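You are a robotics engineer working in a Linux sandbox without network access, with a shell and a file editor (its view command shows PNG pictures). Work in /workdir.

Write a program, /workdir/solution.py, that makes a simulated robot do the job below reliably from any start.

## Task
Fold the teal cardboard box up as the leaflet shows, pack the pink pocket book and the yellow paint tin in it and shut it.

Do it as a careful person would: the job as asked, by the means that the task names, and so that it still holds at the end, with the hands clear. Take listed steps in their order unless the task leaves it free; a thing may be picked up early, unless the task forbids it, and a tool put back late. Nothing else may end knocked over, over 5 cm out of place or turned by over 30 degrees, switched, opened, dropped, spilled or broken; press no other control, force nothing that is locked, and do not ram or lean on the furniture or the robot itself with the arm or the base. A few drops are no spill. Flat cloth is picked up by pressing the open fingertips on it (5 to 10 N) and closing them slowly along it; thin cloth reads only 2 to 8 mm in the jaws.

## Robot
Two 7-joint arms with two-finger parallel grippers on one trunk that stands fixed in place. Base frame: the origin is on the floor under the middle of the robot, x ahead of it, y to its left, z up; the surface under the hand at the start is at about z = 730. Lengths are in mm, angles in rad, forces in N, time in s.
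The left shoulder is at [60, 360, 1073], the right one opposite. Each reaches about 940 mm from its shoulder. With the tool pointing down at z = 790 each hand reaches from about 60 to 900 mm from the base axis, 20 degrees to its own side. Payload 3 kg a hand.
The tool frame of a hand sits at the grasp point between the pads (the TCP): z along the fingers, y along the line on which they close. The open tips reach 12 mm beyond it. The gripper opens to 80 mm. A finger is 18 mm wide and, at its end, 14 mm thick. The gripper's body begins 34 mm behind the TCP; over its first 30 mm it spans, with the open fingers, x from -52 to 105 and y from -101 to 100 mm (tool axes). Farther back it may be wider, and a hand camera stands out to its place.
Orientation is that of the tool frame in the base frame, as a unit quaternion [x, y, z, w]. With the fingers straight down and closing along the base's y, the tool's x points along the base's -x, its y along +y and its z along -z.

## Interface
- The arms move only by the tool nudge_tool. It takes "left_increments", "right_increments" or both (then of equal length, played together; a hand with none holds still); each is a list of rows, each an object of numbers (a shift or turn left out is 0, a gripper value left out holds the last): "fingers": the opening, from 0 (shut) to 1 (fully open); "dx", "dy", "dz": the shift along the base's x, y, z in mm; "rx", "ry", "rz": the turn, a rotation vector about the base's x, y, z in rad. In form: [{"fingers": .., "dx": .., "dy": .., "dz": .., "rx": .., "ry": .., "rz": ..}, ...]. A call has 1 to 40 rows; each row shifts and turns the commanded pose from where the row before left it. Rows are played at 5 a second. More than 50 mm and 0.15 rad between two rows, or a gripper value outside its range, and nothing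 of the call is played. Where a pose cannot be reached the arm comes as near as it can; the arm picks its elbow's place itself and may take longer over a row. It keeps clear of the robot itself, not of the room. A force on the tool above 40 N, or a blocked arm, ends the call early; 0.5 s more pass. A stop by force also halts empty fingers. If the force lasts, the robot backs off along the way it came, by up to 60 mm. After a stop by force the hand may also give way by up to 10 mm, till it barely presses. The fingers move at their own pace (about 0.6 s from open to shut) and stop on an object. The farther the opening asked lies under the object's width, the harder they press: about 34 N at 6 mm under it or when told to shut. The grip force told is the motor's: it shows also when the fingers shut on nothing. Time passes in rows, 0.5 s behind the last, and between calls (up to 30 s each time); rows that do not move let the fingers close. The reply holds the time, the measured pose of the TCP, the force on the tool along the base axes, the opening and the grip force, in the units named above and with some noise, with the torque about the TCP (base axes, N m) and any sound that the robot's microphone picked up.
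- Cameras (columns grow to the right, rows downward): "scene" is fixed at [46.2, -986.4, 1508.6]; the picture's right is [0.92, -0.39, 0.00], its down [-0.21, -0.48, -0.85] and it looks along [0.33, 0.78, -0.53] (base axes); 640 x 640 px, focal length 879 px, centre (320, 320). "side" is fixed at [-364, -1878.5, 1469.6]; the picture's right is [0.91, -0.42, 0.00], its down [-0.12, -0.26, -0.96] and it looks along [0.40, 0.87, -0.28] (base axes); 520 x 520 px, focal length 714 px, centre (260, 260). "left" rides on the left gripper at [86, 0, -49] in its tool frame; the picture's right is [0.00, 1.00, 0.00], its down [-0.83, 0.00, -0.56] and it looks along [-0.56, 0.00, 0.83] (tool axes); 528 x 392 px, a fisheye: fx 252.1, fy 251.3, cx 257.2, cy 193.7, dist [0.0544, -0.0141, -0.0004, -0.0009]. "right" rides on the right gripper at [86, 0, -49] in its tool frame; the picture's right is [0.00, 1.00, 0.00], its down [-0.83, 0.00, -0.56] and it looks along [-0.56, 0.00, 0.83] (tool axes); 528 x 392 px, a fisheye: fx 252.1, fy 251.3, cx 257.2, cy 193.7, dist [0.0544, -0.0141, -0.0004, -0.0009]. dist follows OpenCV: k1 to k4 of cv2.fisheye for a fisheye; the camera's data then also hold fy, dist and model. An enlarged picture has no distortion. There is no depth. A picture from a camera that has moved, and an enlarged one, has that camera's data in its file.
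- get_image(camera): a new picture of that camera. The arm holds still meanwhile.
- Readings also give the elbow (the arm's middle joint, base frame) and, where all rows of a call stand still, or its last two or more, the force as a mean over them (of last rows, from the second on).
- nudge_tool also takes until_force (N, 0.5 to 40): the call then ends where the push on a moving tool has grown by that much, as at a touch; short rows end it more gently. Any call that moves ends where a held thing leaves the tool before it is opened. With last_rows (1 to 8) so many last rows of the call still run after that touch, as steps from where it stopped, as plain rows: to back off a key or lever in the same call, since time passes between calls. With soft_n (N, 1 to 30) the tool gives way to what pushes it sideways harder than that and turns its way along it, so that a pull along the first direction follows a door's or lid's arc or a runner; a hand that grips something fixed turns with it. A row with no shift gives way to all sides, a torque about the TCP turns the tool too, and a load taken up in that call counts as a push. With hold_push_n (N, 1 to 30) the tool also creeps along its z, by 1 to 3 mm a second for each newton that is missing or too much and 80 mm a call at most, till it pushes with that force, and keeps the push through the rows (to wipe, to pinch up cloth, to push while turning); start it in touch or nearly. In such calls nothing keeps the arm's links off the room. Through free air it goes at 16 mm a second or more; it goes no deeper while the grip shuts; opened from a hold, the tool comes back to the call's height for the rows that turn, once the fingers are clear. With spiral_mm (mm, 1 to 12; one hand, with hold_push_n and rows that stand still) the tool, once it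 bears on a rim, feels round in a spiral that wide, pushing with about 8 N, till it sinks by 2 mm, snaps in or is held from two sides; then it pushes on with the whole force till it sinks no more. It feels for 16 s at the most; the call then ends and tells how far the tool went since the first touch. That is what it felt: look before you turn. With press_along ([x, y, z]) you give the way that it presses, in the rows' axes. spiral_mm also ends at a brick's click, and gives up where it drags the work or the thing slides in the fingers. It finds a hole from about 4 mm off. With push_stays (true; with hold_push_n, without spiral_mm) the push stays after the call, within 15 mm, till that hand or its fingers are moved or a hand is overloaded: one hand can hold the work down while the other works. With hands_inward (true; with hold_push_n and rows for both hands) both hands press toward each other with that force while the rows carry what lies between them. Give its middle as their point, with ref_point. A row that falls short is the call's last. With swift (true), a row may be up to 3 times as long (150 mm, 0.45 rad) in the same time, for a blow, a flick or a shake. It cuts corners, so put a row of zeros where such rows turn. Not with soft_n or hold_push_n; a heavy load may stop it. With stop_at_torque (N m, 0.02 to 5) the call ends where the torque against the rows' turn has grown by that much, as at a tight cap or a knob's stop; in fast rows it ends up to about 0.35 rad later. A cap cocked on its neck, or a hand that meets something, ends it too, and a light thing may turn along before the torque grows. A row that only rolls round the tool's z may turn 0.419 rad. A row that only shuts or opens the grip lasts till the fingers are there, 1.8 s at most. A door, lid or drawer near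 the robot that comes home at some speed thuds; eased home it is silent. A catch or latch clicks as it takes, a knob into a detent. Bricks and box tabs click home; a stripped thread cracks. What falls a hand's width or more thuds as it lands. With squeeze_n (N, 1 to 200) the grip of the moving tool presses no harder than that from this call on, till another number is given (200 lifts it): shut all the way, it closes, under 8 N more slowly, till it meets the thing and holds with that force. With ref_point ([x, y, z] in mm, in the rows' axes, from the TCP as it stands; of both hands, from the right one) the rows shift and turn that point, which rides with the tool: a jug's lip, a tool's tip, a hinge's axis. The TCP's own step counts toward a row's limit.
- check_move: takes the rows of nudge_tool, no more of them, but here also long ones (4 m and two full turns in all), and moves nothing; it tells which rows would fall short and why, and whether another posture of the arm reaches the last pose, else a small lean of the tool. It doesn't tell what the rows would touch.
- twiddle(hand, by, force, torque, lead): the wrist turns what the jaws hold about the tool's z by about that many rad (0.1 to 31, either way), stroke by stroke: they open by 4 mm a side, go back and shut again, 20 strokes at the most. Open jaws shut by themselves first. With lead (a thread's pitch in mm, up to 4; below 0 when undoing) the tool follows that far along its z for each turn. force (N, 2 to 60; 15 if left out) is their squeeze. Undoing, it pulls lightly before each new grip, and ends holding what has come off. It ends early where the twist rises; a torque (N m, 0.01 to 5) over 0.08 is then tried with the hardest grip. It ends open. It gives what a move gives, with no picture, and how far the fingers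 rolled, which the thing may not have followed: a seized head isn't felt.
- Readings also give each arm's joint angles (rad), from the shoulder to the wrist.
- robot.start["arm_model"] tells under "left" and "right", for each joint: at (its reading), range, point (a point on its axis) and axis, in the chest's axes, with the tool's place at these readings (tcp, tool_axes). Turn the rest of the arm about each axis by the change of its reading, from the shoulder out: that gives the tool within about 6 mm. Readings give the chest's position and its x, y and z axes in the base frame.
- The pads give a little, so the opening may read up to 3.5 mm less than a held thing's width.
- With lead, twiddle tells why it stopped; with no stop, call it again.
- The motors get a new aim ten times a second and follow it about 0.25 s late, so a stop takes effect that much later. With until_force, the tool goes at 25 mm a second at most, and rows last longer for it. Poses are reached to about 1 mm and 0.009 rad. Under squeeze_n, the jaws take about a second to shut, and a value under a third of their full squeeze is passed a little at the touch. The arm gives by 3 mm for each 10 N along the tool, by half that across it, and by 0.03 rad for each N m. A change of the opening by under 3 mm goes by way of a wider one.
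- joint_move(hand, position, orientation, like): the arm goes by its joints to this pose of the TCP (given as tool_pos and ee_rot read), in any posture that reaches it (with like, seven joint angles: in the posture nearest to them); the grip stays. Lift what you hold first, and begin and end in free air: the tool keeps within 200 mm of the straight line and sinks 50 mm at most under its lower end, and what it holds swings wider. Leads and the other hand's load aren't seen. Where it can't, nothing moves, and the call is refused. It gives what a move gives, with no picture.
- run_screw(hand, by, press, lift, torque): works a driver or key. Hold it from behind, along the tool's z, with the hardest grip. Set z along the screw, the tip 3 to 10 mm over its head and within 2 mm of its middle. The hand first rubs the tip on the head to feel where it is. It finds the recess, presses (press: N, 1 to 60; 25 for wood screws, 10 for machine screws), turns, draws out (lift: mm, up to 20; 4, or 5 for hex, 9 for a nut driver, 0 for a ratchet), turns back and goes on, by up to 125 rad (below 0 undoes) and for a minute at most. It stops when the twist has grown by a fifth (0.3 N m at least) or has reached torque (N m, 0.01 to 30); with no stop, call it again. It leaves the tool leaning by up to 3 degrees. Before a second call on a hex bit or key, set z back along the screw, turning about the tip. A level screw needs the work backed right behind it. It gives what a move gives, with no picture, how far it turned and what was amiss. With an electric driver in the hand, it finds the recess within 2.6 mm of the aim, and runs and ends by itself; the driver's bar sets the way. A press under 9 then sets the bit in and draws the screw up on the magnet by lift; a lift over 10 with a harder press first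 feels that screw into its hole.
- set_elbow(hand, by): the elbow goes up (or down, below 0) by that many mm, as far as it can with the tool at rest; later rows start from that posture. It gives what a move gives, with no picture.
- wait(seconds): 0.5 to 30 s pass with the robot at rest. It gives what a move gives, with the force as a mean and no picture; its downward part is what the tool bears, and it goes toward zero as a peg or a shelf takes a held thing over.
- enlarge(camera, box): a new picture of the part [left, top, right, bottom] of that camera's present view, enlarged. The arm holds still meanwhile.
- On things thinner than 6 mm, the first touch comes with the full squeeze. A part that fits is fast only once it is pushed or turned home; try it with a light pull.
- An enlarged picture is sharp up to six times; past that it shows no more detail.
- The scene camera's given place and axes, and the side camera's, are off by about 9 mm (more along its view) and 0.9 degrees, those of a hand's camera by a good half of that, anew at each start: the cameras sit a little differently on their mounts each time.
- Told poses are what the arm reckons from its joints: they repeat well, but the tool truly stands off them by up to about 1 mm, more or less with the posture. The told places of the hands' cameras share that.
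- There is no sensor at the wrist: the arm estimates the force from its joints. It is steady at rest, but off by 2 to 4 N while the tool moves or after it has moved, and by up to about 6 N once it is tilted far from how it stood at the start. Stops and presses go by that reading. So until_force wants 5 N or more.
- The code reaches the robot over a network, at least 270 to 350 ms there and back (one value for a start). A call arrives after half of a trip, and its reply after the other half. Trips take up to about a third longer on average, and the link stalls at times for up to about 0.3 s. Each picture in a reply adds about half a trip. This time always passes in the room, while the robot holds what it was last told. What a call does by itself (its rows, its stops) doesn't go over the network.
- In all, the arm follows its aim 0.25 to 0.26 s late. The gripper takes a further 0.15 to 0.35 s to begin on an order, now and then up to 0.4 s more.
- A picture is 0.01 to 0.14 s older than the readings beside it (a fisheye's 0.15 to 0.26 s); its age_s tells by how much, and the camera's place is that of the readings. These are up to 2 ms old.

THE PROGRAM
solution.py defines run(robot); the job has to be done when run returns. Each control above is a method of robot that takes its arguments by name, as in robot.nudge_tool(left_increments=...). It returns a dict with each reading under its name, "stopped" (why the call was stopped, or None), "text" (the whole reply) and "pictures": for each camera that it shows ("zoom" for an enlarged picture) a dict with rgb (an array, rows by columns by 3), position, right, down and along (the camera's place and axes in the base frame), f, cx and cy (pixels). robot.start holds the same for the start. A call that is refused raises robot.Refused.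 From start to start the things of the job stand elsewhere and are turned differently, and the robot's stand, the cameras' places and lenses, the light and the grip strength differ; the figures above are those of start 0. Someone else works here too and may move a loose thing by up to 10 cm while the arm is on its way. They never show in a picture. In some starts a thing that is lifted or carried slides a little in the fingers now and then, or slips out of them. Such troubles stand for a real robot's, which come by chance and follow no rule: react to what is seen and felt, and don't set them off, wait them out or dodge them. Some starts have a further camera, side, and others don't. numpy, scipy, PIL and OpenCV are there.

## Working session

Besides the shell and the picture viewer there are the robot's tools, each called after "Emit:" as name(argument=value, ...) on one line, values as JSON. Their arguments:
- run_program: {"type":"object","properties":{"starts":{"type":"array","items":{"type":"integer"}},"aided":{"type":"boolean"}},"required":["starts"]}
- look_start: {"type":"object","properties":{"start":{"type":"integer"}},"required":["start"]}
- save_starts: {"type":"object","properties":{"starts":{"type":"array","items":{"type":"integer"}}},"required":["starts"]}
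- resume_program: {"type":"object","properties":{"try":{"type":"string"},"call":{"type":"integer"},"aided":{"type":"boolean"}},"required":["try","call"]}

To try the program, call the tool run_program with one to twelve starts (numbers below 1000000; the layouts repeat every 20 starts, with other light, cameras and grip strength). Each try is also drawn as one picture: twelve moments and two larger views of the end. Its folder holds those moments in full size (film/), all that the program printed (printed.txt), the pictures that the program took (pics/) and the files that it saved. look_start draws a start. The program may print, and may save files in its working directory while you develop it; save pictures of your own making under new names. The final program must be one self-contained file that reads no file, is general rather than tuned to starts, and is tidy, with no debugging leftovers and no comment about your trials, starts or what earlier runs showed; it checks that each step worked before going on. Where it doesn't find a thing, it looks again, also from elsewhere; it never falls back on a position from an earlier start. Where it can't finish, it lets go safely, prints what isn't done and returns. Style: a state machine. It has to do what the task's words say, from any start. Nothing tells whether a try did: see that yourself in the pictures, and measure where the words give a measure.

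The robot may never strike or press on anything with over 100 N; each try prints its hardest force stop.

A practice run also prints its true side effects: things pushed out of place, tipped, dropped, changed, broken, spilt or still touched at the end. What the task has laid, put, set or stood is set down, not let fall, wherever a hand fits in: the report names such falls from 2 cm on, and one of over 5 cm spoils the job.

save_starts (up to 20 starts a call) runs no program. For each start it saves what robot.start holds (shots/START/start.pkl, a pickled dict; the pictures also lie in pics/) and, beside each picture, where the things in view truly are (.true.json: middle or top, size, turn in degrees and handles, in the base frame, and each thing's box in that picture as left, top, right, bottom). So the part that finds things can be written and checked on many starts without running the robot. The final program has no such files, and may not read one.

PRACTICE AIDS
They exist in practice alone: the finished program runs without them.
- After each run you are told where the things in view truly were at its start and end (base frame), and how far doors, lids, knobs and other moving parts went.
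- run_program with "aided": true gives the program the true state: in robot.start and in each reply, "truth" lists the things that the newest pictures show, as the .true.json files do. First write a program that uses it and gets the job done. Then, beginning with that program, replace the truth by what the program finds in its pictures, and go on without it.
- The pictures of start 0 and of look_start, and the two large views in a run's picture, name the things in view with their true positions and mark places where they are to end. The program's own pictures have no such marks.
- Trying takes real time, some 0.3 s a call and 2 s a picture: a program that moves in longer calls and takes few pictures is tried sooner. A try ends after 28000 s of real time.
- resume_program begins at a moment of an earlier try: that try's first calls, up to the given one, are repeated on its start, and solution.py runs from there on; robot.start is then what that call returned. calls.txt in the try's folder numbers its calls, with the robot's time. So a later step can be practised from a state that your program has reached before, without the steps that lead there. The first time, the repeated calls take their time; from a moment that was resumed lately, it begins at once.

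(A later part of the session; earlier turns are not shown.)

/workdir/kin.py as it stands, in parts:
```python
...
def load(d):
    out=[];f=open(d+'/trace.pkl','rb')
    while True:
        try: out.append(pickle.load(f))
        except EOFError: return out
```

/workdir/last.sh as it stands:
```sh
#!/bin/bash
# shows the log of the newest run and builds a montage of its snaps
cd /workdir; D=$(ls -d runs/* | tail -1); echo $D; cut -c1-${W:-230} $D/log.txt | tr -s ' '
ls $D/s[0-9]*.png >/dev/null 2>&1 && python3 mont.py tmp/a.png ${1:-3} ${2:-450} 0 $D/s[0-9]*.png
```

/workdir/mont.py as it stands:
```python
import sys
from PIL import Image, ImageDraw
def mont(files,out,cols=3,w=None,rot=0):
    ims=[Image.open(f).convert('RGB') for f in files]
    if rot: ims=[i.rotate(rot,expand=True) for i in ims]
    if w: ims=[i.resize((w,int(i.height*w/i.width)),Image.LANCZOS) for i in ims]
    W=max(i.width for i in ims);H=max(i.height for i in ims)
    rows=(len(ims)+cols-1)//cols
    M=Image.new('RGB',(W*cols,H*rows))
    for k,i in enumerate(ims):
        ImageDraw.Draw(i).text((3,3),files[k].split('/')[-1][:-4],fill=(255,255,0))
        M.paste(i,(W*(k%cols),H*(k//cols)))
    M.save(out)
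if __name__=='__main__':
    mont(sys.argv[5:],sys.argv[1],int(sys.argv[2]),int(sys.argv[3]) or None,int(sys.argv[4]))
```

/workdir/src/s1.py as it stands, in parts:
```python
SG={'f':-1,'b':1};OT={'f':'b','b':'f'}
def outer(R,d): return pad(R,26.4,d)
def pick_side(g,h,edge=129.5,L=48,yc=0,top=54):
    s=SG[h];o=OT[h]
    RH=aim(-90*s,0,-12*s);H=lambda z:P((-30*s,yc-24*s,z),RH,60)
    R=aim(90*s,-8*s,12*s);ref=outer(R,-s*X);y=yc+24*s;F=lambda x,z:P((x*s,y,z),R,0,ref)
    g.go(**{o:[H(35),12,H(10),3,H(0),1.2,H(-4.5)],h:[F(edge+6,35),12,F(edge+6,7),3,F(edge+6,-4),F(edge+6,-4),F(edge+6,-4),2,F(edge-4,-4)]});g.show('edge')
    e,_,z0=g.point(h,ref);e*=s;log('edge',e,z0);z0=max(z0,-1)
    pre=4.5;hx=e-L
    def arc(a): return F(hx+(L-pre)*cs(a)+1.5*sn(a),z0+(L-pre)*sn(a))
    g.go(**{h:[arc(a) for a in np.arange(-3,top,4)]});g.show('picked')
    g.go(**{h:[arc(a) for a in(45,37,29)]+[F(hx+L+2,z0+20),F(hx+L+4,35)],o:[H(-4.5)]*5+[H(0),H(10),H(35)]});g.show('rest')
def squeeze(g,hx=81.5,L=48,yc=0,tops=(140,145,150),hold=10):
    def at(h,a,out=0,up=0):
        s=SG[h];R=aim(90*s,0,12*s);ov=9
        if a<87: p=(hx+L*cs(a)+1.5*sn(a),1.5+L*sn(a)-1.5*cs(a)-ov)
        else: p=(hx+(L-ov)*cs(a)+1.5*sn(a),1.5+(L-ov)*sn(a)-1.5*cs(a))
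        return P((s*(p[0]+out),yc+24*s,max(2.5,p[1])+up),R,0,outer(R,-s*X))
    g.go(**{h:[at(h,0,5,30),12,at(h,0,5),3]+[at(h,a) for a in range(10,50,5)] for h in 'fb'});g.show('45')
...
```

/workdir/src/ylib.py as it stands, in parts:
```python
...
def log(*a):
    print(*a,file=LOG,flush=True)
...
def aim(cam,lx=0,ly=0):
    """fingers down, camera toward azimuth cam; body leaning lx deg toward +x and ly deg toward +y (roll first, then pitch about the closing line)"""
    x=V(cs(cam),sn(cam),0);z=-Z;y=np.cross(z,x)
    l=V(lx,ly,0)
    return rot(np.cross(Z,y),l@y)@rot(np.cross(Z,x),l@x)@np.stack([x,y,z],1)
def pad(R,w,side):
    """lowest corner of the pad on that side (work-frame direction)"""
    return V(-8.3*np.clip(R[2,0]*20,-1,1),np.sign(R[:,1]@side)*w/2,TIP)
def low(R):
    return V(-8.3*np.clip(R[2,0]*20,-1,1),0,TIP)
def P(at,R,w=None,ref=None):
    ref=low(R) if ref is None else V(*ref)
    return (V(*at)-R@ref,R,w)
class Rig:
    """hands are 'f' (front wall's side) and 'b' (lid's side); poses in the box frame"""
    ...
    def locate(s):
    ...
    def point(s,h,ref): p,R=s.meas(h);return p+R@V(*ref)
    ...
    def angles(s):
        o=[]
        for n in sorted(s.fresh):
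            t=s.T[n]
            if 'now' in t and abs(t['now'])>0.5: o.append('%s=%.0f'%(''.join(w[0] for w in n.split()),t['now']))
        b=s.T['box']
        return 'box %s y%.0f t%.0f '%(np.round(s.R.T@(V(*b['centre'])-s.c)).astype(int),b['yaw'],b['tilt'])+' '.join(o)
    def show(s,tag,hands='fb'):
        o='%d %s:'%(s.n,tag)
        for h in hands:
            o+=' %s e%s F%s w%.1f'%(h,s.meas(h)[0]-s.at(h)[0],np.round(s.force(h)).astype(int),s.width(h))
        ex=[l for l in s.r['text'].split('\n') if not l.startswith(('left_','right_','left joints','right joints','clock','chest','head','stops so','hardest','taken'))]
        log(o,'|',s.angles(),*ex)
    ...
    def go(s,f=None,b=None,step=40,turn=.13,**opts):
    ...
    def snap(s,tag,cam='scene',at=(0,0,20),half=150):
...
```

```bash
cd /workdir; python3 - <<'E'
from kin import *
L=load('runs/031_start16')
print(L[0][2]['right_width'],L[0][2]['left_width'])
print([ (round(x['dx']),round(x['dy']),round(x['dz'],1)) for x in L[1][1]['right_increments']])
print(L[1][2]['text'])
E
cat > src/e10.py <<'E'
def run(robot):
    g=Rig(robot)
    R=aim(-90);F=lambda x,z:P((x,-20,z),R,0)
    g.go(f=[12,F(0,10),3,F(0,4),1.5,F(0,0)]);g.show('down','f')
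    for x in(1,2,3,4,5,6,8,10,14,18,24):
        g.go(f=F(x,0));g.show(str(x),'f')
    for x,st in((0,2),(24,2),(0,6),(24,6)):
        g.go(f=F(x,0),step=st);g.show(str(x),'f')
E
cat src/ylib.py src/s1.py src/e10.py > solution.py
```

```text
0.0 0.0
[(0, 0, -10.0), (0, 0, -10.0), (0, 0, -10.0), (0, 0, -3.0), (0, 0, -3.0), (0, 0, -1.3), (0, 0, -1.3), (0, 0, -1.3), (0, 0, 0.0), (6, 0, 0.0), (6, 0, 0.0), (6, 0, 0.0), (6, 0, 0.0), (0, 0, 0.0), (0, 0, 8.0), (0, 0, 32.0)]
clock: 6.5
left_tool_pos: [458.4, 152.1, 745.6]
left_ee_rot: [0.691, 0.722, 0.0, 0.001]
left_force: [2.5, 2.5, 2.3]
left_torque: [-0.17, 0.14, 0.1]
left_width: 0.0
left_finger_force: 18.1
left_joint angles: [0.332, 0.473, 0.098, 2.501, -0.258, 0.173, -0.852]
left_elbow: [263.0, 282.2, 1316.9]
right_tool_pos: [466.7, -68.1, 745.4]
right_ee_rot: [0.724, -0.69, 0.0, 0.0]
right_force: [0.4, 0.9, 0.2]
right_torque: [-0.07, -0.19, -0.05]
right_width: 5.8
right_finger_force: 1.1
right_joint angles: [0.379, 0.555, 0.188, 2.327, -0.358, 0.286, -0.737]
right_elbow: [273.1, -259.0, 1299.1]
left joints allow a turn about the tool's z of: [3.491, -4.014]
right joints allow a turn about the tool's z of: [3.84, -3.491]
chest position: [0.1, -0.1, 1073.0]
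chest axes: [[1.0, 0.0001, -0.0002], [-0.0001, 1.0, 0.0], [0.0002, 0.0, 1.0]]
stops so far: 1, the hardest at 40 N
stopped in row 11 (right hand): the force on the tool passed its limit at 40 N (the readings are from after the stop); the commanded pose is now the measured one
```

Emit:
resume_program(try="031_start16", call=1, aided=true)

```text
start 16: the program ran to its end; ended at 17 s after 11 calls; force stops 1, the hardest at 40 N; side effects: bx is still touched; picture: runs/032_start16/film.png
truly, at the start (base frame, mm): teal cardboard box middle [464.0, -48.0, 731.0], turned 3.0 degrees; pink pocket book middle [451.0, 388.0, 740.0], turned 88.0 degrees; teal cardboard box inside top [464.0, -47.0, 733.0], turned 3.0 degrees; yellow paint tin middle [569.0, 335.0, 739.0], turned -33.0 degrees; teal cardboard box right front ear middle [574.0, -145.0, 731.0], turned to -0.0 degrees (shut 90.0, open 0.0); teal cardboard box front wall middle [469.0, -149.0, 731.0], turned to -0.0 degrees (shut 90.0, open 0.0); teal cardboard box wall top middle [470.0, -176.0, 731.0], turned to -0.0 degrees (shut 90.0, open 0.0); teal cardboard box inner wall middle [472.0, -203.0, 731.0], turned to 0.0 degrees (shut 90.0, open 0.0); teal cardboard box right side middle [569.0, -43.0, 731.0], turned to -0.0 degrees (shut 90.0, open 0.0); teal cardboard box left front ear middle [364.0, -156.0, 731.0], turned to -0.0 degrees (shut 90.0, open 0.0); teal cardboard box left side middle [358.0, -54.0, 731.0], turned to -0.0 degrees (shut 90.0, open 0.0); teal cardboard box right back ear middle [564.0, 57.0, 731.0], turned to 0.0 degrees (shut 90.0, open 0.0); teal cardboard box back wall middle [459.0, 52.0, 731.0], turned to -0.0 degrees (shut 90.0, open 0.0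); teal cardboard box lid flap middle [449.0, 239.0, 731.0], turned to 0.0 degrees (shut 90.0, open 0.0); box leaflet middle [810.0, -33.0, 863.0], turned -80.0 degrees; teal cardboard box lid middle [454.0, 148.0, 731.0], turned to 0.0 degrees (shut 90.0, open 0.0)
truly, at the end (base frame, mm): teal cardboard box middle [475.0, -47.0, 731.0], turned 3.0 degrees; pink pocket book middle [451.0, 388.0, 740.0], turned 88.0 degrees; teal cardboard box inside top [475.0, -45.0, 733.0], turned 3.0 degrees; yellow paint tin middle [569.0, 335.0, 739.0], turned -33.0 degrees; teal cardboard box lid middle [463.0, 149.0, 732.0], turned to -0.0 degrees (shut 90.0, open 0.0); teal cardboard box front wall middle [481.0, -148.0, 732.0], turned to 0.0 degrees (shut 90.0, open 0.0); teal cardboard box left lid wing middle [368.0, 146.0, 732.0], turned to 0.0 degrees (shut 90.0, open 0.0); teal cardboard box lid flap middle [458.0, 240.0, 731.0], turned to -0.0 degrees (shut 90.0, open 0.0); teal cardboard box right side middle [581.0, -41.0, 732.0], turned to 0.0 degrees (shut 90.0, open 0.0); teal cardboard box wall top middle [483.0, -175.0, 732.0], turned to -0.0 degrees (shut 90.0, open 0.0); teal cardboard box back wall middle [469.0, 54.0, 731.0], turned to 0.0 degrees (shut 90.0, open 0.0); teal cardboard box left side middle [370.0, -53.0, 732.0], turned to 0.1 degrees (shut 90.0, open 0.0); teal cardboard box right lid wing middle [558.0, 158.0, 732.0], turned to 0.0 degrees (shut 90.0, open 0.0); teal cardboard box right front ear middle [587.0, -143.0, 732.0], turned to 0.0 degrees (shut 90.0, open 0.0); teal cardboard box inner wall middle [485.0, -202.0, 732.0], turned to -0.0 degrees (shut 90.0, open 0.0); teal cardboard box left front ear middle [376.0, -156.0, 732.0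], turned to 0.0 degrees (shut 90.0, open 0.0)
truly, parts that move: teal cardboard box right front ear turns from 90 (shut) to 0 (open) degrees: -0 at the start, -0 to -0 on the way, 0 at the end; teal cardboard box front wall turns from 90 (shut) to 0 (open) degrees: -0 at the start, -0 to -0 on the way, 0 at the end; teal cardboard box wall top turns from 90 (shut) to 0 (open) degrees: -0 at the start, -0 to -0 on the way, -0 at the end; teal cardboard box inner wall turns from 90 (shut) to 0 (open) degrees: 0 at the start, 0 to 0 on the way, -0 at the end; teal cardboard box right side turns from 90 (shut) to 0 (open) degrees: -0 at the start, -0 to -0 on the way, 0 at the end; teal cardboard box left front ear turns from 90 (shut) to 0 (open) degrees: -0 at the start, -0 to -0 on the way, 0 at the end; teal cardboard box left side turns from 90 (shut) to 0 (open) degrees: -0 at the start, -0 to 0.1 on the way, 0.1 at the end; teal cardboard box right back ear turns from 90 (shut) to 0 (open) degrees: 0 at the start, 0 to 0 on the way, 0 at the end
```

```bash
cd /workdir; W=300 ./last.sh
```

```text
runs/032_start16
1 down: f e[0.5 0.2 3. ] F[-2 -3 9] w0.0 | box [0 0 1] y3 t0 
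2 1: f e[0.2 0.7 3. ] F[-3 -1 9] w0.0 | box [0 0 1] y3 t0 
3 2: f e[-0.3 0.8 2.9] F[-3 0 9] w0.0 | box [0 0 1] y3 t0 
4 3: f e[-0.7 0.5 3.1] F[-3 1 8] w0.0 | box [1 0 1] y3 t0 
5 4: f e[-0.4 0.6 2.9] F[-5 1 11] w0.0 | box [2 0 1] y3 t0 
6 5: f e[-0.2 0.7 3.1] F[-4 1 10] w0.0 | box [3 0 1] y3 t0 
7 6: f e[-1.1 0.7 3.1] F[-5 0 11] w0.0 | box [3 0 1] y3 t0 
8 8: f e[-0.7 0.5 3. ] F[-4 0 12] w0.0 | box [5 0 1] y3 t0 
9 10: f e[0.3 0.3 3.1] F[-5 1 10] w0.0 | box [7 0 1] y3 t0 
10 14: f e[-0.2 0.9 3.1] F[-5 1 9] w0.0 | box [10 1 1] y3 t0 
11 STOP: f e[-1.8 -0. 3.3] F[-2 -1 1] w7.7 b e[0. 0.2 0.1] F[0 2 0] w0.0 | box [11 1 1] y3 t0 stopped in row 1 (right hand): the force on the tool passed its limit at 40 N (the readings are from after the stop); the commanded pose is now the measured one
```

```bash
cd /workdir; cat > src/e10.py <<'E'
def run(robot):
    g=Rig(robot)
    def trial(tag,R,w,ref,path,step=4):
        F=lambda x,y,z:P((x,y-20,z),R,w,ref)
        o=[]
        x0,y0=path[0]
        pressed=False
        for x,y in path[1:]:
            for k in range(3):
                try:
                    if not pressed: g.go(f=[40,F(x0,y0,12),4,F(x0,y0,4),1.5,F(x0,y0,0)]);pressed=True
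                    g.go(f=F(x,y,0),step=step);x0,y0=x,y;o.append('ok');break
                except SystemExit:
                    p=g.point('f',ref);x0,y0=p[0],p[1]+20;pressed=False;o.append('X')
        g.go(f=[10,F(x0,y0,15)])
        log('==',tag,o,g.angles())
    path=[(40,0),(60,0),(60,30),(30,30),(30,0),(40,0)]
    R=aim(-70,8,-15);trial('corner out',R,20,pad(R,47,X),[(0,0),(40,0)])
    trial('corner',R,20,pad(R,47,X),path)
    R=aim(-90,0,-20);trial('pitched open',R,60,low(R),path)
    R=aim(-90,0,-12);trial('pitched12 open',R,60,low(R),path)
    R=aim(-90);trial('vertical open',R,20,low(R),path)
    trial('vertical closed',R,0,low(R),path)
E
cat src/ylib.py src/s1.py src/e10.py > solution.py
```

```text
(no output)
```

Emit:
resume_program(try="031_start16", call=1, aided=true)

```text
start 16: the program ran to its end; ended at 82 s after 38 calls; force stops 0; side effects: none; picture: runs/033_start16/film.png
truly, at the start (base frame, mm): teal cardboard box middle [464.0, -48.0, 731.0], turned 3.0 degrees; pink pocket book middle [451.0, 388.0, 740.0], turned 88.0 degrees; teal cardboard box inside top [464.0, -47.0, 733.0], turned 3.0 degrees; yellow paint tin middle [569.0, 335.0, 739.0], turned -33.0 degrees; teal cardboard box right front ear middle [574.0, -145.0, 731.0], turned to -0.0 degrees (shut 90.0, open 0.0); teal cardboard box front wall middle [469.0, -149.0, 731.0], turned to -0.0 degrees (shut 90.0, open 0.0); teal cardboard box wall top middle [470.0, -176.0, 731.0], turned to -0.0 degrees (shut 90.0, open 0.0); teal cardboard box inner wall middle [472.0, -203.0, 731.0], turned to 0.0 degrees (shut 90.0, open 0.0); teal cardboard box right side middle [569.0, -43.0, 731.0], turned to -0.0 degrees (shut 90.0, open 0.0);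 teal cardboard box left front ear middle [364.0, -156.0, 731.0], turned to -0.0 degrees (shut 90.0, open 0.0); teal cardboard box left side middle [358.0, -54.0, 731.0], turned to -0.0 degrees (shut 90.0, open 0.0); teal cardboard box right back ear middle [564.0, 57.0, 731.0], turned to 0.0 degrees (shut 90.0, open 0.0); teal cardboard box back wall middle [459.0, 52.0, 731.0], turned to -0.0 degrees (shut 90.0, open 0.0); teal cardboard box lid flap middle [449.0, 239.0, 731.0], turned to 0.0 degrees (shut 90.0, open 0.0); box leaflet middle [810.0, -33.0, 863.0], turned -80.0 degrees; teal cardboard box lid middle [454.0, 148.0, 731.0], turned to 0.0 degrees (shut 90.0, open 0.0)
truly, at the end (base frame, mm): teal cardboard box middle [482.0, -45.0, 732.0], turned 2.0 degrees; pink pocket book middle [451.0, 388.0, 740.0], turned 88.0 degrees; teal cardboard box inside top [482.0, -43.0, 733.0], turned 2.0 degrees; yellow paint tin middle [569.0, 335.0, 739.0], turned -33.0 degrees; teal cardboard box lid middle [476.0, 151.0, 731.0], turned to 0.0 degrees (shut 90.0, open 0.0); teal cardboard box front wall middle [486.0, -146.0, 732.0], turned to 0.0 degrees (shut 90.0, open 0.0); teal cardboard box left lid wing middle [380.0, 151.0, 732.0], turned to 0.1 degrees (shut 90.0, open 0.0); teal cardboard box right side middle [588.0, -42.0, 732.0], turned to 0.2 degrees (shut 90.0, open 0.0); teal cardboard box lid flap middle [473.0, 242.0, 731.0], turned to 0.0 degrees (shut 90.0, open 0.0); teal cardboard box back wall middle [479.0, 56.0, 732.0], turned to -0.0 degrees (shut 90.0, open 0.0); teal cardboard box wall top middle [487.0, -173.0, 732.0], turned to -0.0 degrees (shut 90.0, open 0.0); teal cardboard box right front ear middle [591.0, -144.0, 732.0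], turned to 0.0 degrees (shut 90.0, open 0.0); teal cardboard box right lid wing middle [571.0, 157.0, 732.0], turned to 0.1 degrees (shut 90.0, open 0.0); teal cardboard box left side middle [377.0, -49.0, 732.0], turned to 0.2 degrees (shut 90.0, open 0.0); teal cardboard box left back ear middle [374.0, 51.0, 732.0], turned to 0.1 degrees (shut 90.0, open 0.0); teal cardboard box inner wall middle [488.0, -200.0, 732.0], turned to -0.0 degrees (shut 90.0, open 0.0)
truly, parts that move: teal cardboard box right front ear turns from 90 (shut) to 0 (open) degrees: -0 at the start, -0 to -0 on the way, 0 at the end; teal cardboard box front wall turns from 90 (shut) to 0 (open) degrees: -0 at the start, -0 to -0 on the way, 0 at the end; teal cardboard box wall top turns from 90 (shut) to 0 (open) degrees: -0 at the start, -0 to -0 on the way, -0 at the end; teal cardboard box inner wall turns from 90 (shut) to 0 (open) degrees: 0 at the start, 0 to 0 on the way, -0 at the end; teal cardboard box right side turns from 90 (shut) to 0 (open) degrees: -0 at the start, -0 to 0.2 on the way, 0.2 at the end; teal cardboard box left front ear turns from 90 (shut) to 0 (open) degrees: -0 at the start, -0 to -0 on the way, 0 at the end; teal cardboard box left side turns from 90 (shut) to 0 (open) degrees: -0 at the start, -0 to 0.2 on the way, 0.2 at the end; teal cardboard box right back ear turns from 90 (shut) to 0 (open) degrees: 0 at the start, 0 to 0.2 on the way, 0.2 at the end
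```

```bash
cd /workdir; W=170 ./last.sh
```

```text
runs/033_start16
== corner out ['ok'] box [31 -1 1] y5 t0 
== corner ['ok', 'ok', 'ok', 'ok', 'ok'] box [31 0 1] y5 t0 
== pitched open ['ok', 'ok', 'ok', 'ok', 'ok'] box [31 2 1] y4 t0 
== pitched12 open ['ok', 'ok', 'ok', 'ok', 'ok'] box [33 3 1] y4 t0 
== vertical open ['ok', 'ok', 'ok', 'ok', 'ok'] box [25 0 1] y3 t0 
== vertical closed ['ok', 'ok', 'ok', 'ok', 'ok'] box [18 2 2] y2 t0 
```

```bash
cd /workdir; head -5 runs/033_start16/calls.txt | cut -c1-150; cat > src/e9.py <<'E'
def run(robot):
    g=Rig(robot)
    g.go(f=P((-100,-60,50),aim(-90,0,-12),0),b=P((20,90,50),aim(90,0,12),60))
    for h in 'fb':
        g.locate();pick_side(g,h)
    g.locate();squeeze(g,tops=(140,146,152,158))
    g.snap('end')
E
cat src/ylib.py src/s1.py src/e9.py > solution.py
```

```text
1 3.5 s nudge_tool
2 6.2 s nudge_tool
3 9.0 s nudge_tool
4 10.2 s nudge_tool
5 12.3 s nudge_tool
```

Emit:
resume_program(try="033_start16", call=4, aided=true)

```text
start 16: the program ran to its end; ended at 16 s after 2 calls; force stops 1, the hardest at 40 N; side effects: bx is still touched; picture: runs/034_start16/film.png
truly, at the start (base frame, mm): teal cardboard box middle [464.0, -48.0, 731.0], turned 3.0 degrees; pink pocket book middle [451.0, 388.0, 740.0], turned 88.0 degrees; teal cardboard box inside top [464.0, -47.0, 733.0], turned 3.0 degrees; yellow paint tin middle [569.0, 335.0, 739.0], turned -33.0 degrees; teal cardboard box right front ear middle [574.0, -145.0, 731.0], turned to -0.0 degrees (shut 90.0, open 0.0); teal cardboard box front wall middle [469.0, -149.0, 731.0], turned to -0.0 degrees (shut 90.0, open 0.0); teal cardboard box wall top middle [470.0, -176.0, 731.0], turned to -0.0 degrees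 (shut 90.0, open 0.0); teal cardboard box inner wall middle [472.0, -203.0, 731.0], turned to 0.0 degrees (shut 90.0, open 0.0); teal cardboard box right side middle [569.0, -43.0, 731.0], turned to -0.0 degrees (shut 90.0, open 0.0); teal cardboard box left front ear middle [364.0, -156.0, 731.0], turned to -0.0 degrees (shut 90.0, open 0.0); teal cardboard box left side middle [358.0, -54.0, 731.0], turned to -0.0 degrees (shut 90.0, open 0.0); teal cardboard box right back ear middle [564.0, 57.0, 731.0], turned to 0.0 degrees (shut 90.0, open 0.0); teal cardboard box back wall middle [459.0, 52.0, 731.0], turned to -0.0 degrees (shut 90.0, open 0.0); teal cardboard box lid flap middle [449.0, 239.0, 731.0], turned to 0.0 degrees (shut 90.0, open 0.0); box leaflet middle [810.0, -33.0, 863.0], turned -80.0 degrees; teal cardboard box lid middle [454.0, 148.0, 731.0], turned to 0.0 degrees (shut 90.0, open 0.0)
truly, at the end (base frame, mm): teal cardboard box middle [501.0, -47.0, 731.0], turned 6.0 degrees; pink pocket book middle [451.0, 388.0, 740.0], turned 88.0 degrees; teal cardboard box inside top [501.0, -45.0, 733.0], turned 6.0 degrees; yellow paint tin middle [569.0, 335.0, 739.0], turned -33.0 degrees; teal cardboard box left side middle [396.0, -58.0, 732.0], turned to 1.0 degrees (shut 90.0, open 0.0); teal cardboard box right side middle [607.0, -36.0, 732.0], turned to 0.1 degrees (shut 90.0, open 0.0); teal cardboard box back wall middle [491.0, 54.0, 732.0], turned to 0.0 degrees (shut 90.0, open 0.0); teal cardboard box left front ear middle [407.0, -159.0, 732.0], turned to 0.1 degrees (shut 90.0, open 0.0); teal cardboard box right back ear middle [596.0, 64.0, 732.0], turned to 0.2 degrees (shut 90.0, open 0.0); teal cardboard box front wall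 middle [512.0, -147.0, 732.0], turned to 0.0 degrees (shut 90.0, open 0.0); teal cardboard box left back ear middle [386.0, 42.0, 732.0], turned to 0.1 degrees (shut 90.0, open 0.0); teal cardboard box right front ear middle [617.0, -138.0, 732.0], turned to 0.0 degrees (shut 90.0, open 0.0); teal cardboard box wall top middle [515.0, -174.0, 732.0], turned to 0.0 degrees (shut 90.0, open 0.0); teal cardboard box inner wall middle [518.0, -201.0, 732.0], turned to 0.0 degrees (shut 90.0, open 0.0); teal cardboard box lid middle [481.0, 149.0, 732.0], turned to -0.0 degrees (shut 90.0, open 0.0); teal cardboard box right lid wing middle [576.0, 161.0, 732.0], turned to 0.0 degrees (shut 90.0, open 0.0)
truly, parts that move: teal cardboard box right front ear turns from 90 (shut) to 0 (open) degrees: -0 at the start, -0 to -0 on the way, 0 at the end; teal cardboard box front wall turns from 90 (shut) to 0 (open) degrees: -0 at the start, -0 to -0 on the way, 0 at the end; teal cardboard box wall top turns from 90 (shut) to 0 (open) degrees: -0 at the start, -0 to -0 on the way, 0 at the end; teal cardboard box inner wall turns from 90 (shut) to 0 (open) degrees: 0 at the start, 0 to 0 on the way, 0 at the end; teal cardboard box right side turns from 90 (shut) to 0 (open) degrees: -0 at the start, -0 to 0.1 on the way, 0.1 at the end; teal cardboard box left front ear turns from 90 (shut) to 0 (open) degrees: -0 at the start, -0 to 0.1 on the way, 0.1 at the end; teal cardboard box left side turns from 90 (shut) to 0 (open) degrees: -0 at the start, -0 to 1 on the way, 1 at the end; teal cardboard box right back ear turns from 90 (shut) to 0 (open) degrees: 0 at the start, 0 to 0.2 on the way, 0.2 at the end
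```

```bash
cd /workdir; W=230 ./last.sh
```

```text
runs/034_start16
2 STOP: f e[-7.7 -0.2 6.1] F[-1 1 3] w13.9 b e[ 0.9 -0.4 8.4] F[2 2 1] w59.5 | box [5 1 2] y6 t0 ls=1 stopped in row 16 (right hand): the force on the tool passed its limit at 40 N (the readings are from after the stop); the c
```

```bash
cd /workdir; python3 - <<'E'
s=open('src/s1.py').read()
s=s.replace("def outer(R,d): return pad(R,26.4,d)","SH=6\ndef outer(R,d): return pad(R,27+SH,d)")
s=s.replace("R,0,ref)","R,SH,ref)").replace("R,0,outer","R,SH,outer").replace("Q@R,0)","Q@R,SH)")
open('src/s1.py','w').write(s)
E
sed -i 's/aim(-90,0,-12),0)/aim(-90,0,-12),SH)/' src/e9.py
cat src/ylib.py src/s1.py src/e9.py > solution.py
```

```text
(no output)
```

Emit:
resume_program(try="033_start16", call=4, aided=true)

```text
start 16: the program ran to its end; ended at 61 s after 18 calls; force stops 0; side effects: none; picture: runs/035_start16/film.png
truly, at the start (base frame, mm): teal cardboard box middle [464.0, -48.0, 731.0], turned 3.0 degrees; pink pocket book middle [451.0, 388.0, 740.0], turned 88.0 degrees; teal cardboard box inside top [464.0, -47.0, 733.0], turned 3.0 degrees; yellow paint tin middle [569.0, 335.0, 739.0], turned -33.0 degrees; teal cardboard box right front ear middle [574.0, -145.0, 731.0], turned to -0.0 degrees (shut 90.0, open 0.0); teal cardboard box front wall middle [469.0, -149.0, 731.0], turned to -0.0 degrees (shut 90.0, open 0.0); teal cardboard box wall top middle [470.0, -176.0, 731.0], turned to -0.0 degrees (shut 90.0, open 0.0); teal cardboard box inner wall middle [472.0, -203.0, 731.0], turned to 0.0 degrees (shut 90.0, open 0.0); teal cardboard box right side middle [569.0, -43.0, 731.0], turned to -0.0 degrees (shut 90.0, open 0.0); teal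 cardboard box left front ear middle [364.0, -156.0, 731.0], turned to -0.0 degrees (shut 90.0, open 0.0); teal cardboard box left side middle [358.0, -54.0, 731.0], turned to -0.0 degrees (shut 90.0, open 0.0); teal cardboard box right back ear middle [564.0, 57.0, 731.0], turned to 0.0 degrees (shut 90.0, open 0.0); teal cardboard box back wall middle [459.0, 52.0, 731.0], turned to -0.0 degrees (shut 90.0, open 0.0); teal cardboard box lid flap middle [449.0, 239.0, 731.0], turned to 0.0 degrees (shut 90.0, open 0.0); box leaflet middle [810.0, -33.0, 863.0], turned -80.0 degrees; teal cardboard box lid middle [454.0, 148.0, 731.0], turned to 0.0 degrees (shut 90.0, open 0.0)
truly, at the end (base frame, mm): teal cardboard box middle [489.0, -48.0, 732.0], turned 5.0 degrees; pink pocket book middle [451.0, 388.0, 740.0], turned 88.0 degrees; teal cardboard box inside top [489.0, -46.0, 733.0], turned 5.0 degrees; yellow paint tin middle [569.0, 335.0, 739.0], turned -33.0 degrees; teal cardboard box right side middle [592.0, -39.0, 741.0], turned to 22.0 degrees (shut 90.0, open 0.0); teal cardboard box left side middle [384.0, -57.0, 732.0], turned to 0.0 degrees (shut 90.0, open 0.0); teal cardboard box right back ear middle [583.0, 61.0, 741.0], turned to 0.1 degrees (shut 90.0, open 0.0); teal cardboard box left front ear middle [393.0, -159.0, 732.0], turned to 0.0 degrees (shut 90.0, open 0.0); teal cardboard box right front ear middle [601.0, -141.0, 741.0], turned to 0.0 degrees (shut 90.0, open 0.0); teal cardboard box left back ear middle [375.0, 42.0, 732.0], turned to 0.1 degrees (shut 90.0, open 0.0); teal cardboard box front wall middle [498.0, -148.0, 732.0], turned to 0.0 degrees (shut 90.0, open 0.0); teal cardboard box back wall middle [480.0, 52.0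, 732.0], turned to -0.0 degrees (shut 90.0, open 0.0); teal cardboard box wall top middle [500.0, -176.0, 732.0], turned to -0.0 degrees (shut 90.0, open 0.0); teal cardboard box inner wall middle [503.0, -202.0, 732.0], turned to -0.0 degrees (shut 90.0, open 0.0); box leaflet middle [816.0, -33.0, 863.0], turned -81.0 degrees; teal cardboard box right lid wing middle [566.0, 159.0, 732.0], turned to 0.0 degrees (shut 90.0, open 0.0)
truly, parts that move: teal cardboard box right front ear turns from 90 (shut) to 0 (open) degrees: -0 at the start, -0 to -0 on the way, 0 at the end; teal cardboard box front wall turns from 90 (shut) to 0 (open) degrees: -0 at the start, -0 to -0 on the way, 0 at the end; teal cardboard box wall top turns from 90 (shut) to 0 (open) degrees: -0 at the start, -0 to -0 on the way, -0 at the end; teal cardboard box inner wall turns from 90 (shut) to 0 (open) degrees: 0 at the start, 0 to 0 on the way, -0 at the end; teal cardboard box right side turns from 90 (shut) to 0 (open) degrees: -0 at the start, -0 to 49.8 on the way, 22 at the end; teal cardboard box left front ear turns from 90 (shut) to 0 (open) degrees: -0 at the start, -0 to -0 on the way, 0 at the end; teal cardboard box left side turns from 90 (shut) to 0 (open) degrees: -0 at the start, -0 to 0.1 on the way, 0 at the end; teal cardboard box right back ear turns from 90 (shut) to 0 (open) degrees: 0 at the start, 0 to 0.1 on the way, 0.1 at the end
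```

```bash
cd /workdir; W=230 ./last.sh
```

```text
runs/035_start16
2 edge: f e[-5.2 -0.3 3.9] F[-15 -1 18] w2.4 b e[ 0.8 -0.3 7.8] F[-2 4 14] w59.5 | box [0 0 1] y5 t0 
edge 130.8597573630242 -0.20069807556731156
3 picked: f e[ 0.2 -0. 0.2] F[-1 1 1] w6.0 b e[ 2.6 -1. 7.6] F[ 2 3 12] w59.5 | box [ 2 -1 1] y5 t0 
4 rest: f e[ 0.5 -1. 0.2] F[0 1 1] w6.0 b e[0.5 0.6 0.3] F[ 2 1 -1] w59.8 | box [1 0 1] y5 t0 
5 edge: f e[ 0.6 -0. 7.3] F[-5 -3 20] w59.5 b e[4.6 0.5 4.4] F[9 2 6] w5.0 | box [0 0 1] y5 t0 
edge 130.2100588942962 0.26183527568313814
6 picked: f e[0.4 0.2 7.3] F[-6 -3 20] w59.5 b e[3.1 1.1 2.1] F[8 2 2] w5.3 | box [0 0 1] y6 t0 rs=50
7 rest: f e[-0.1 -0.6 0.3] F[0 0 1] w59.8 b e[0.1 0.2 0.4] F[ 1 1 -1] w6.7 | box [0 0 1] y6 t0 rs=22
8 45: f e[0.9 0. 0.5] F[0 1 0] w6.7 b e[ 0.2 -0.4 -0.1] F[2 1 0] w6.7 | box [-7 1 2] y5 t0 rs=22
9 90: f e[ 0.4 -0.3 1.3] F[0 0 0] w6.7 b e[0.3 0.1 0.1] F[1 3 0] w6.7 | box [-7 1 2] y5 t0 rs=22
10 130: f e[ 0.7 -0.5 0.9] F[0 1 1] w6.7 b e[ 0.2 -0.1 0.4] F[2 1 1] w6.7 | box [-7 1 2] y5 t0 rs=22
11 140: f e[ 1.1 -0.7 0.7] F[-1 0 1] w6.7 b e[ 0.3 0.3 -0.2] F[2 1 0] w6.7 | box [-7 1 2] y5 t0 rs=22
12 146: f e[ 0.6 -0.5 0.7] F[-1 0 1] w6.7 b e[-0. 0.1 0.2] F[ 0 3 -1] w6.7 | box [-7 1 2] y5 t0 rs=22
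13 152: f e[ 0.7 -0.5 1.1] F[ 1 -1 2] w6.7 b e[-0. -0.1 0.5] F[ 1 1 -2] w6.7 | box [-7 1 2] y5 t0 rs=22
14 158: f e[0.1 0. 1.4] F[-1 1 1] w6.7 b e[-0.3 -0.3 0.5] F[ 3 1 -1] w6.7 | box [-7 1 2] y5 t0 rs=22
15 held: f e[ 0.1 -0.2 1.4] F[0 0 2] w6.7 b e[-0.4 -0.3 0.2] F[ 1 2 -1] w6.7 | box [-7 1 2] y5 t0 rs=22
16 end: f e[ 0.2 -0.5 1.2] F[ 0 0 -1] w6.7 b e[-0.3 0.4 -0.6] F[1 1 1] w6.7 | box [-7 1 2] y5 t0 rs=22
```

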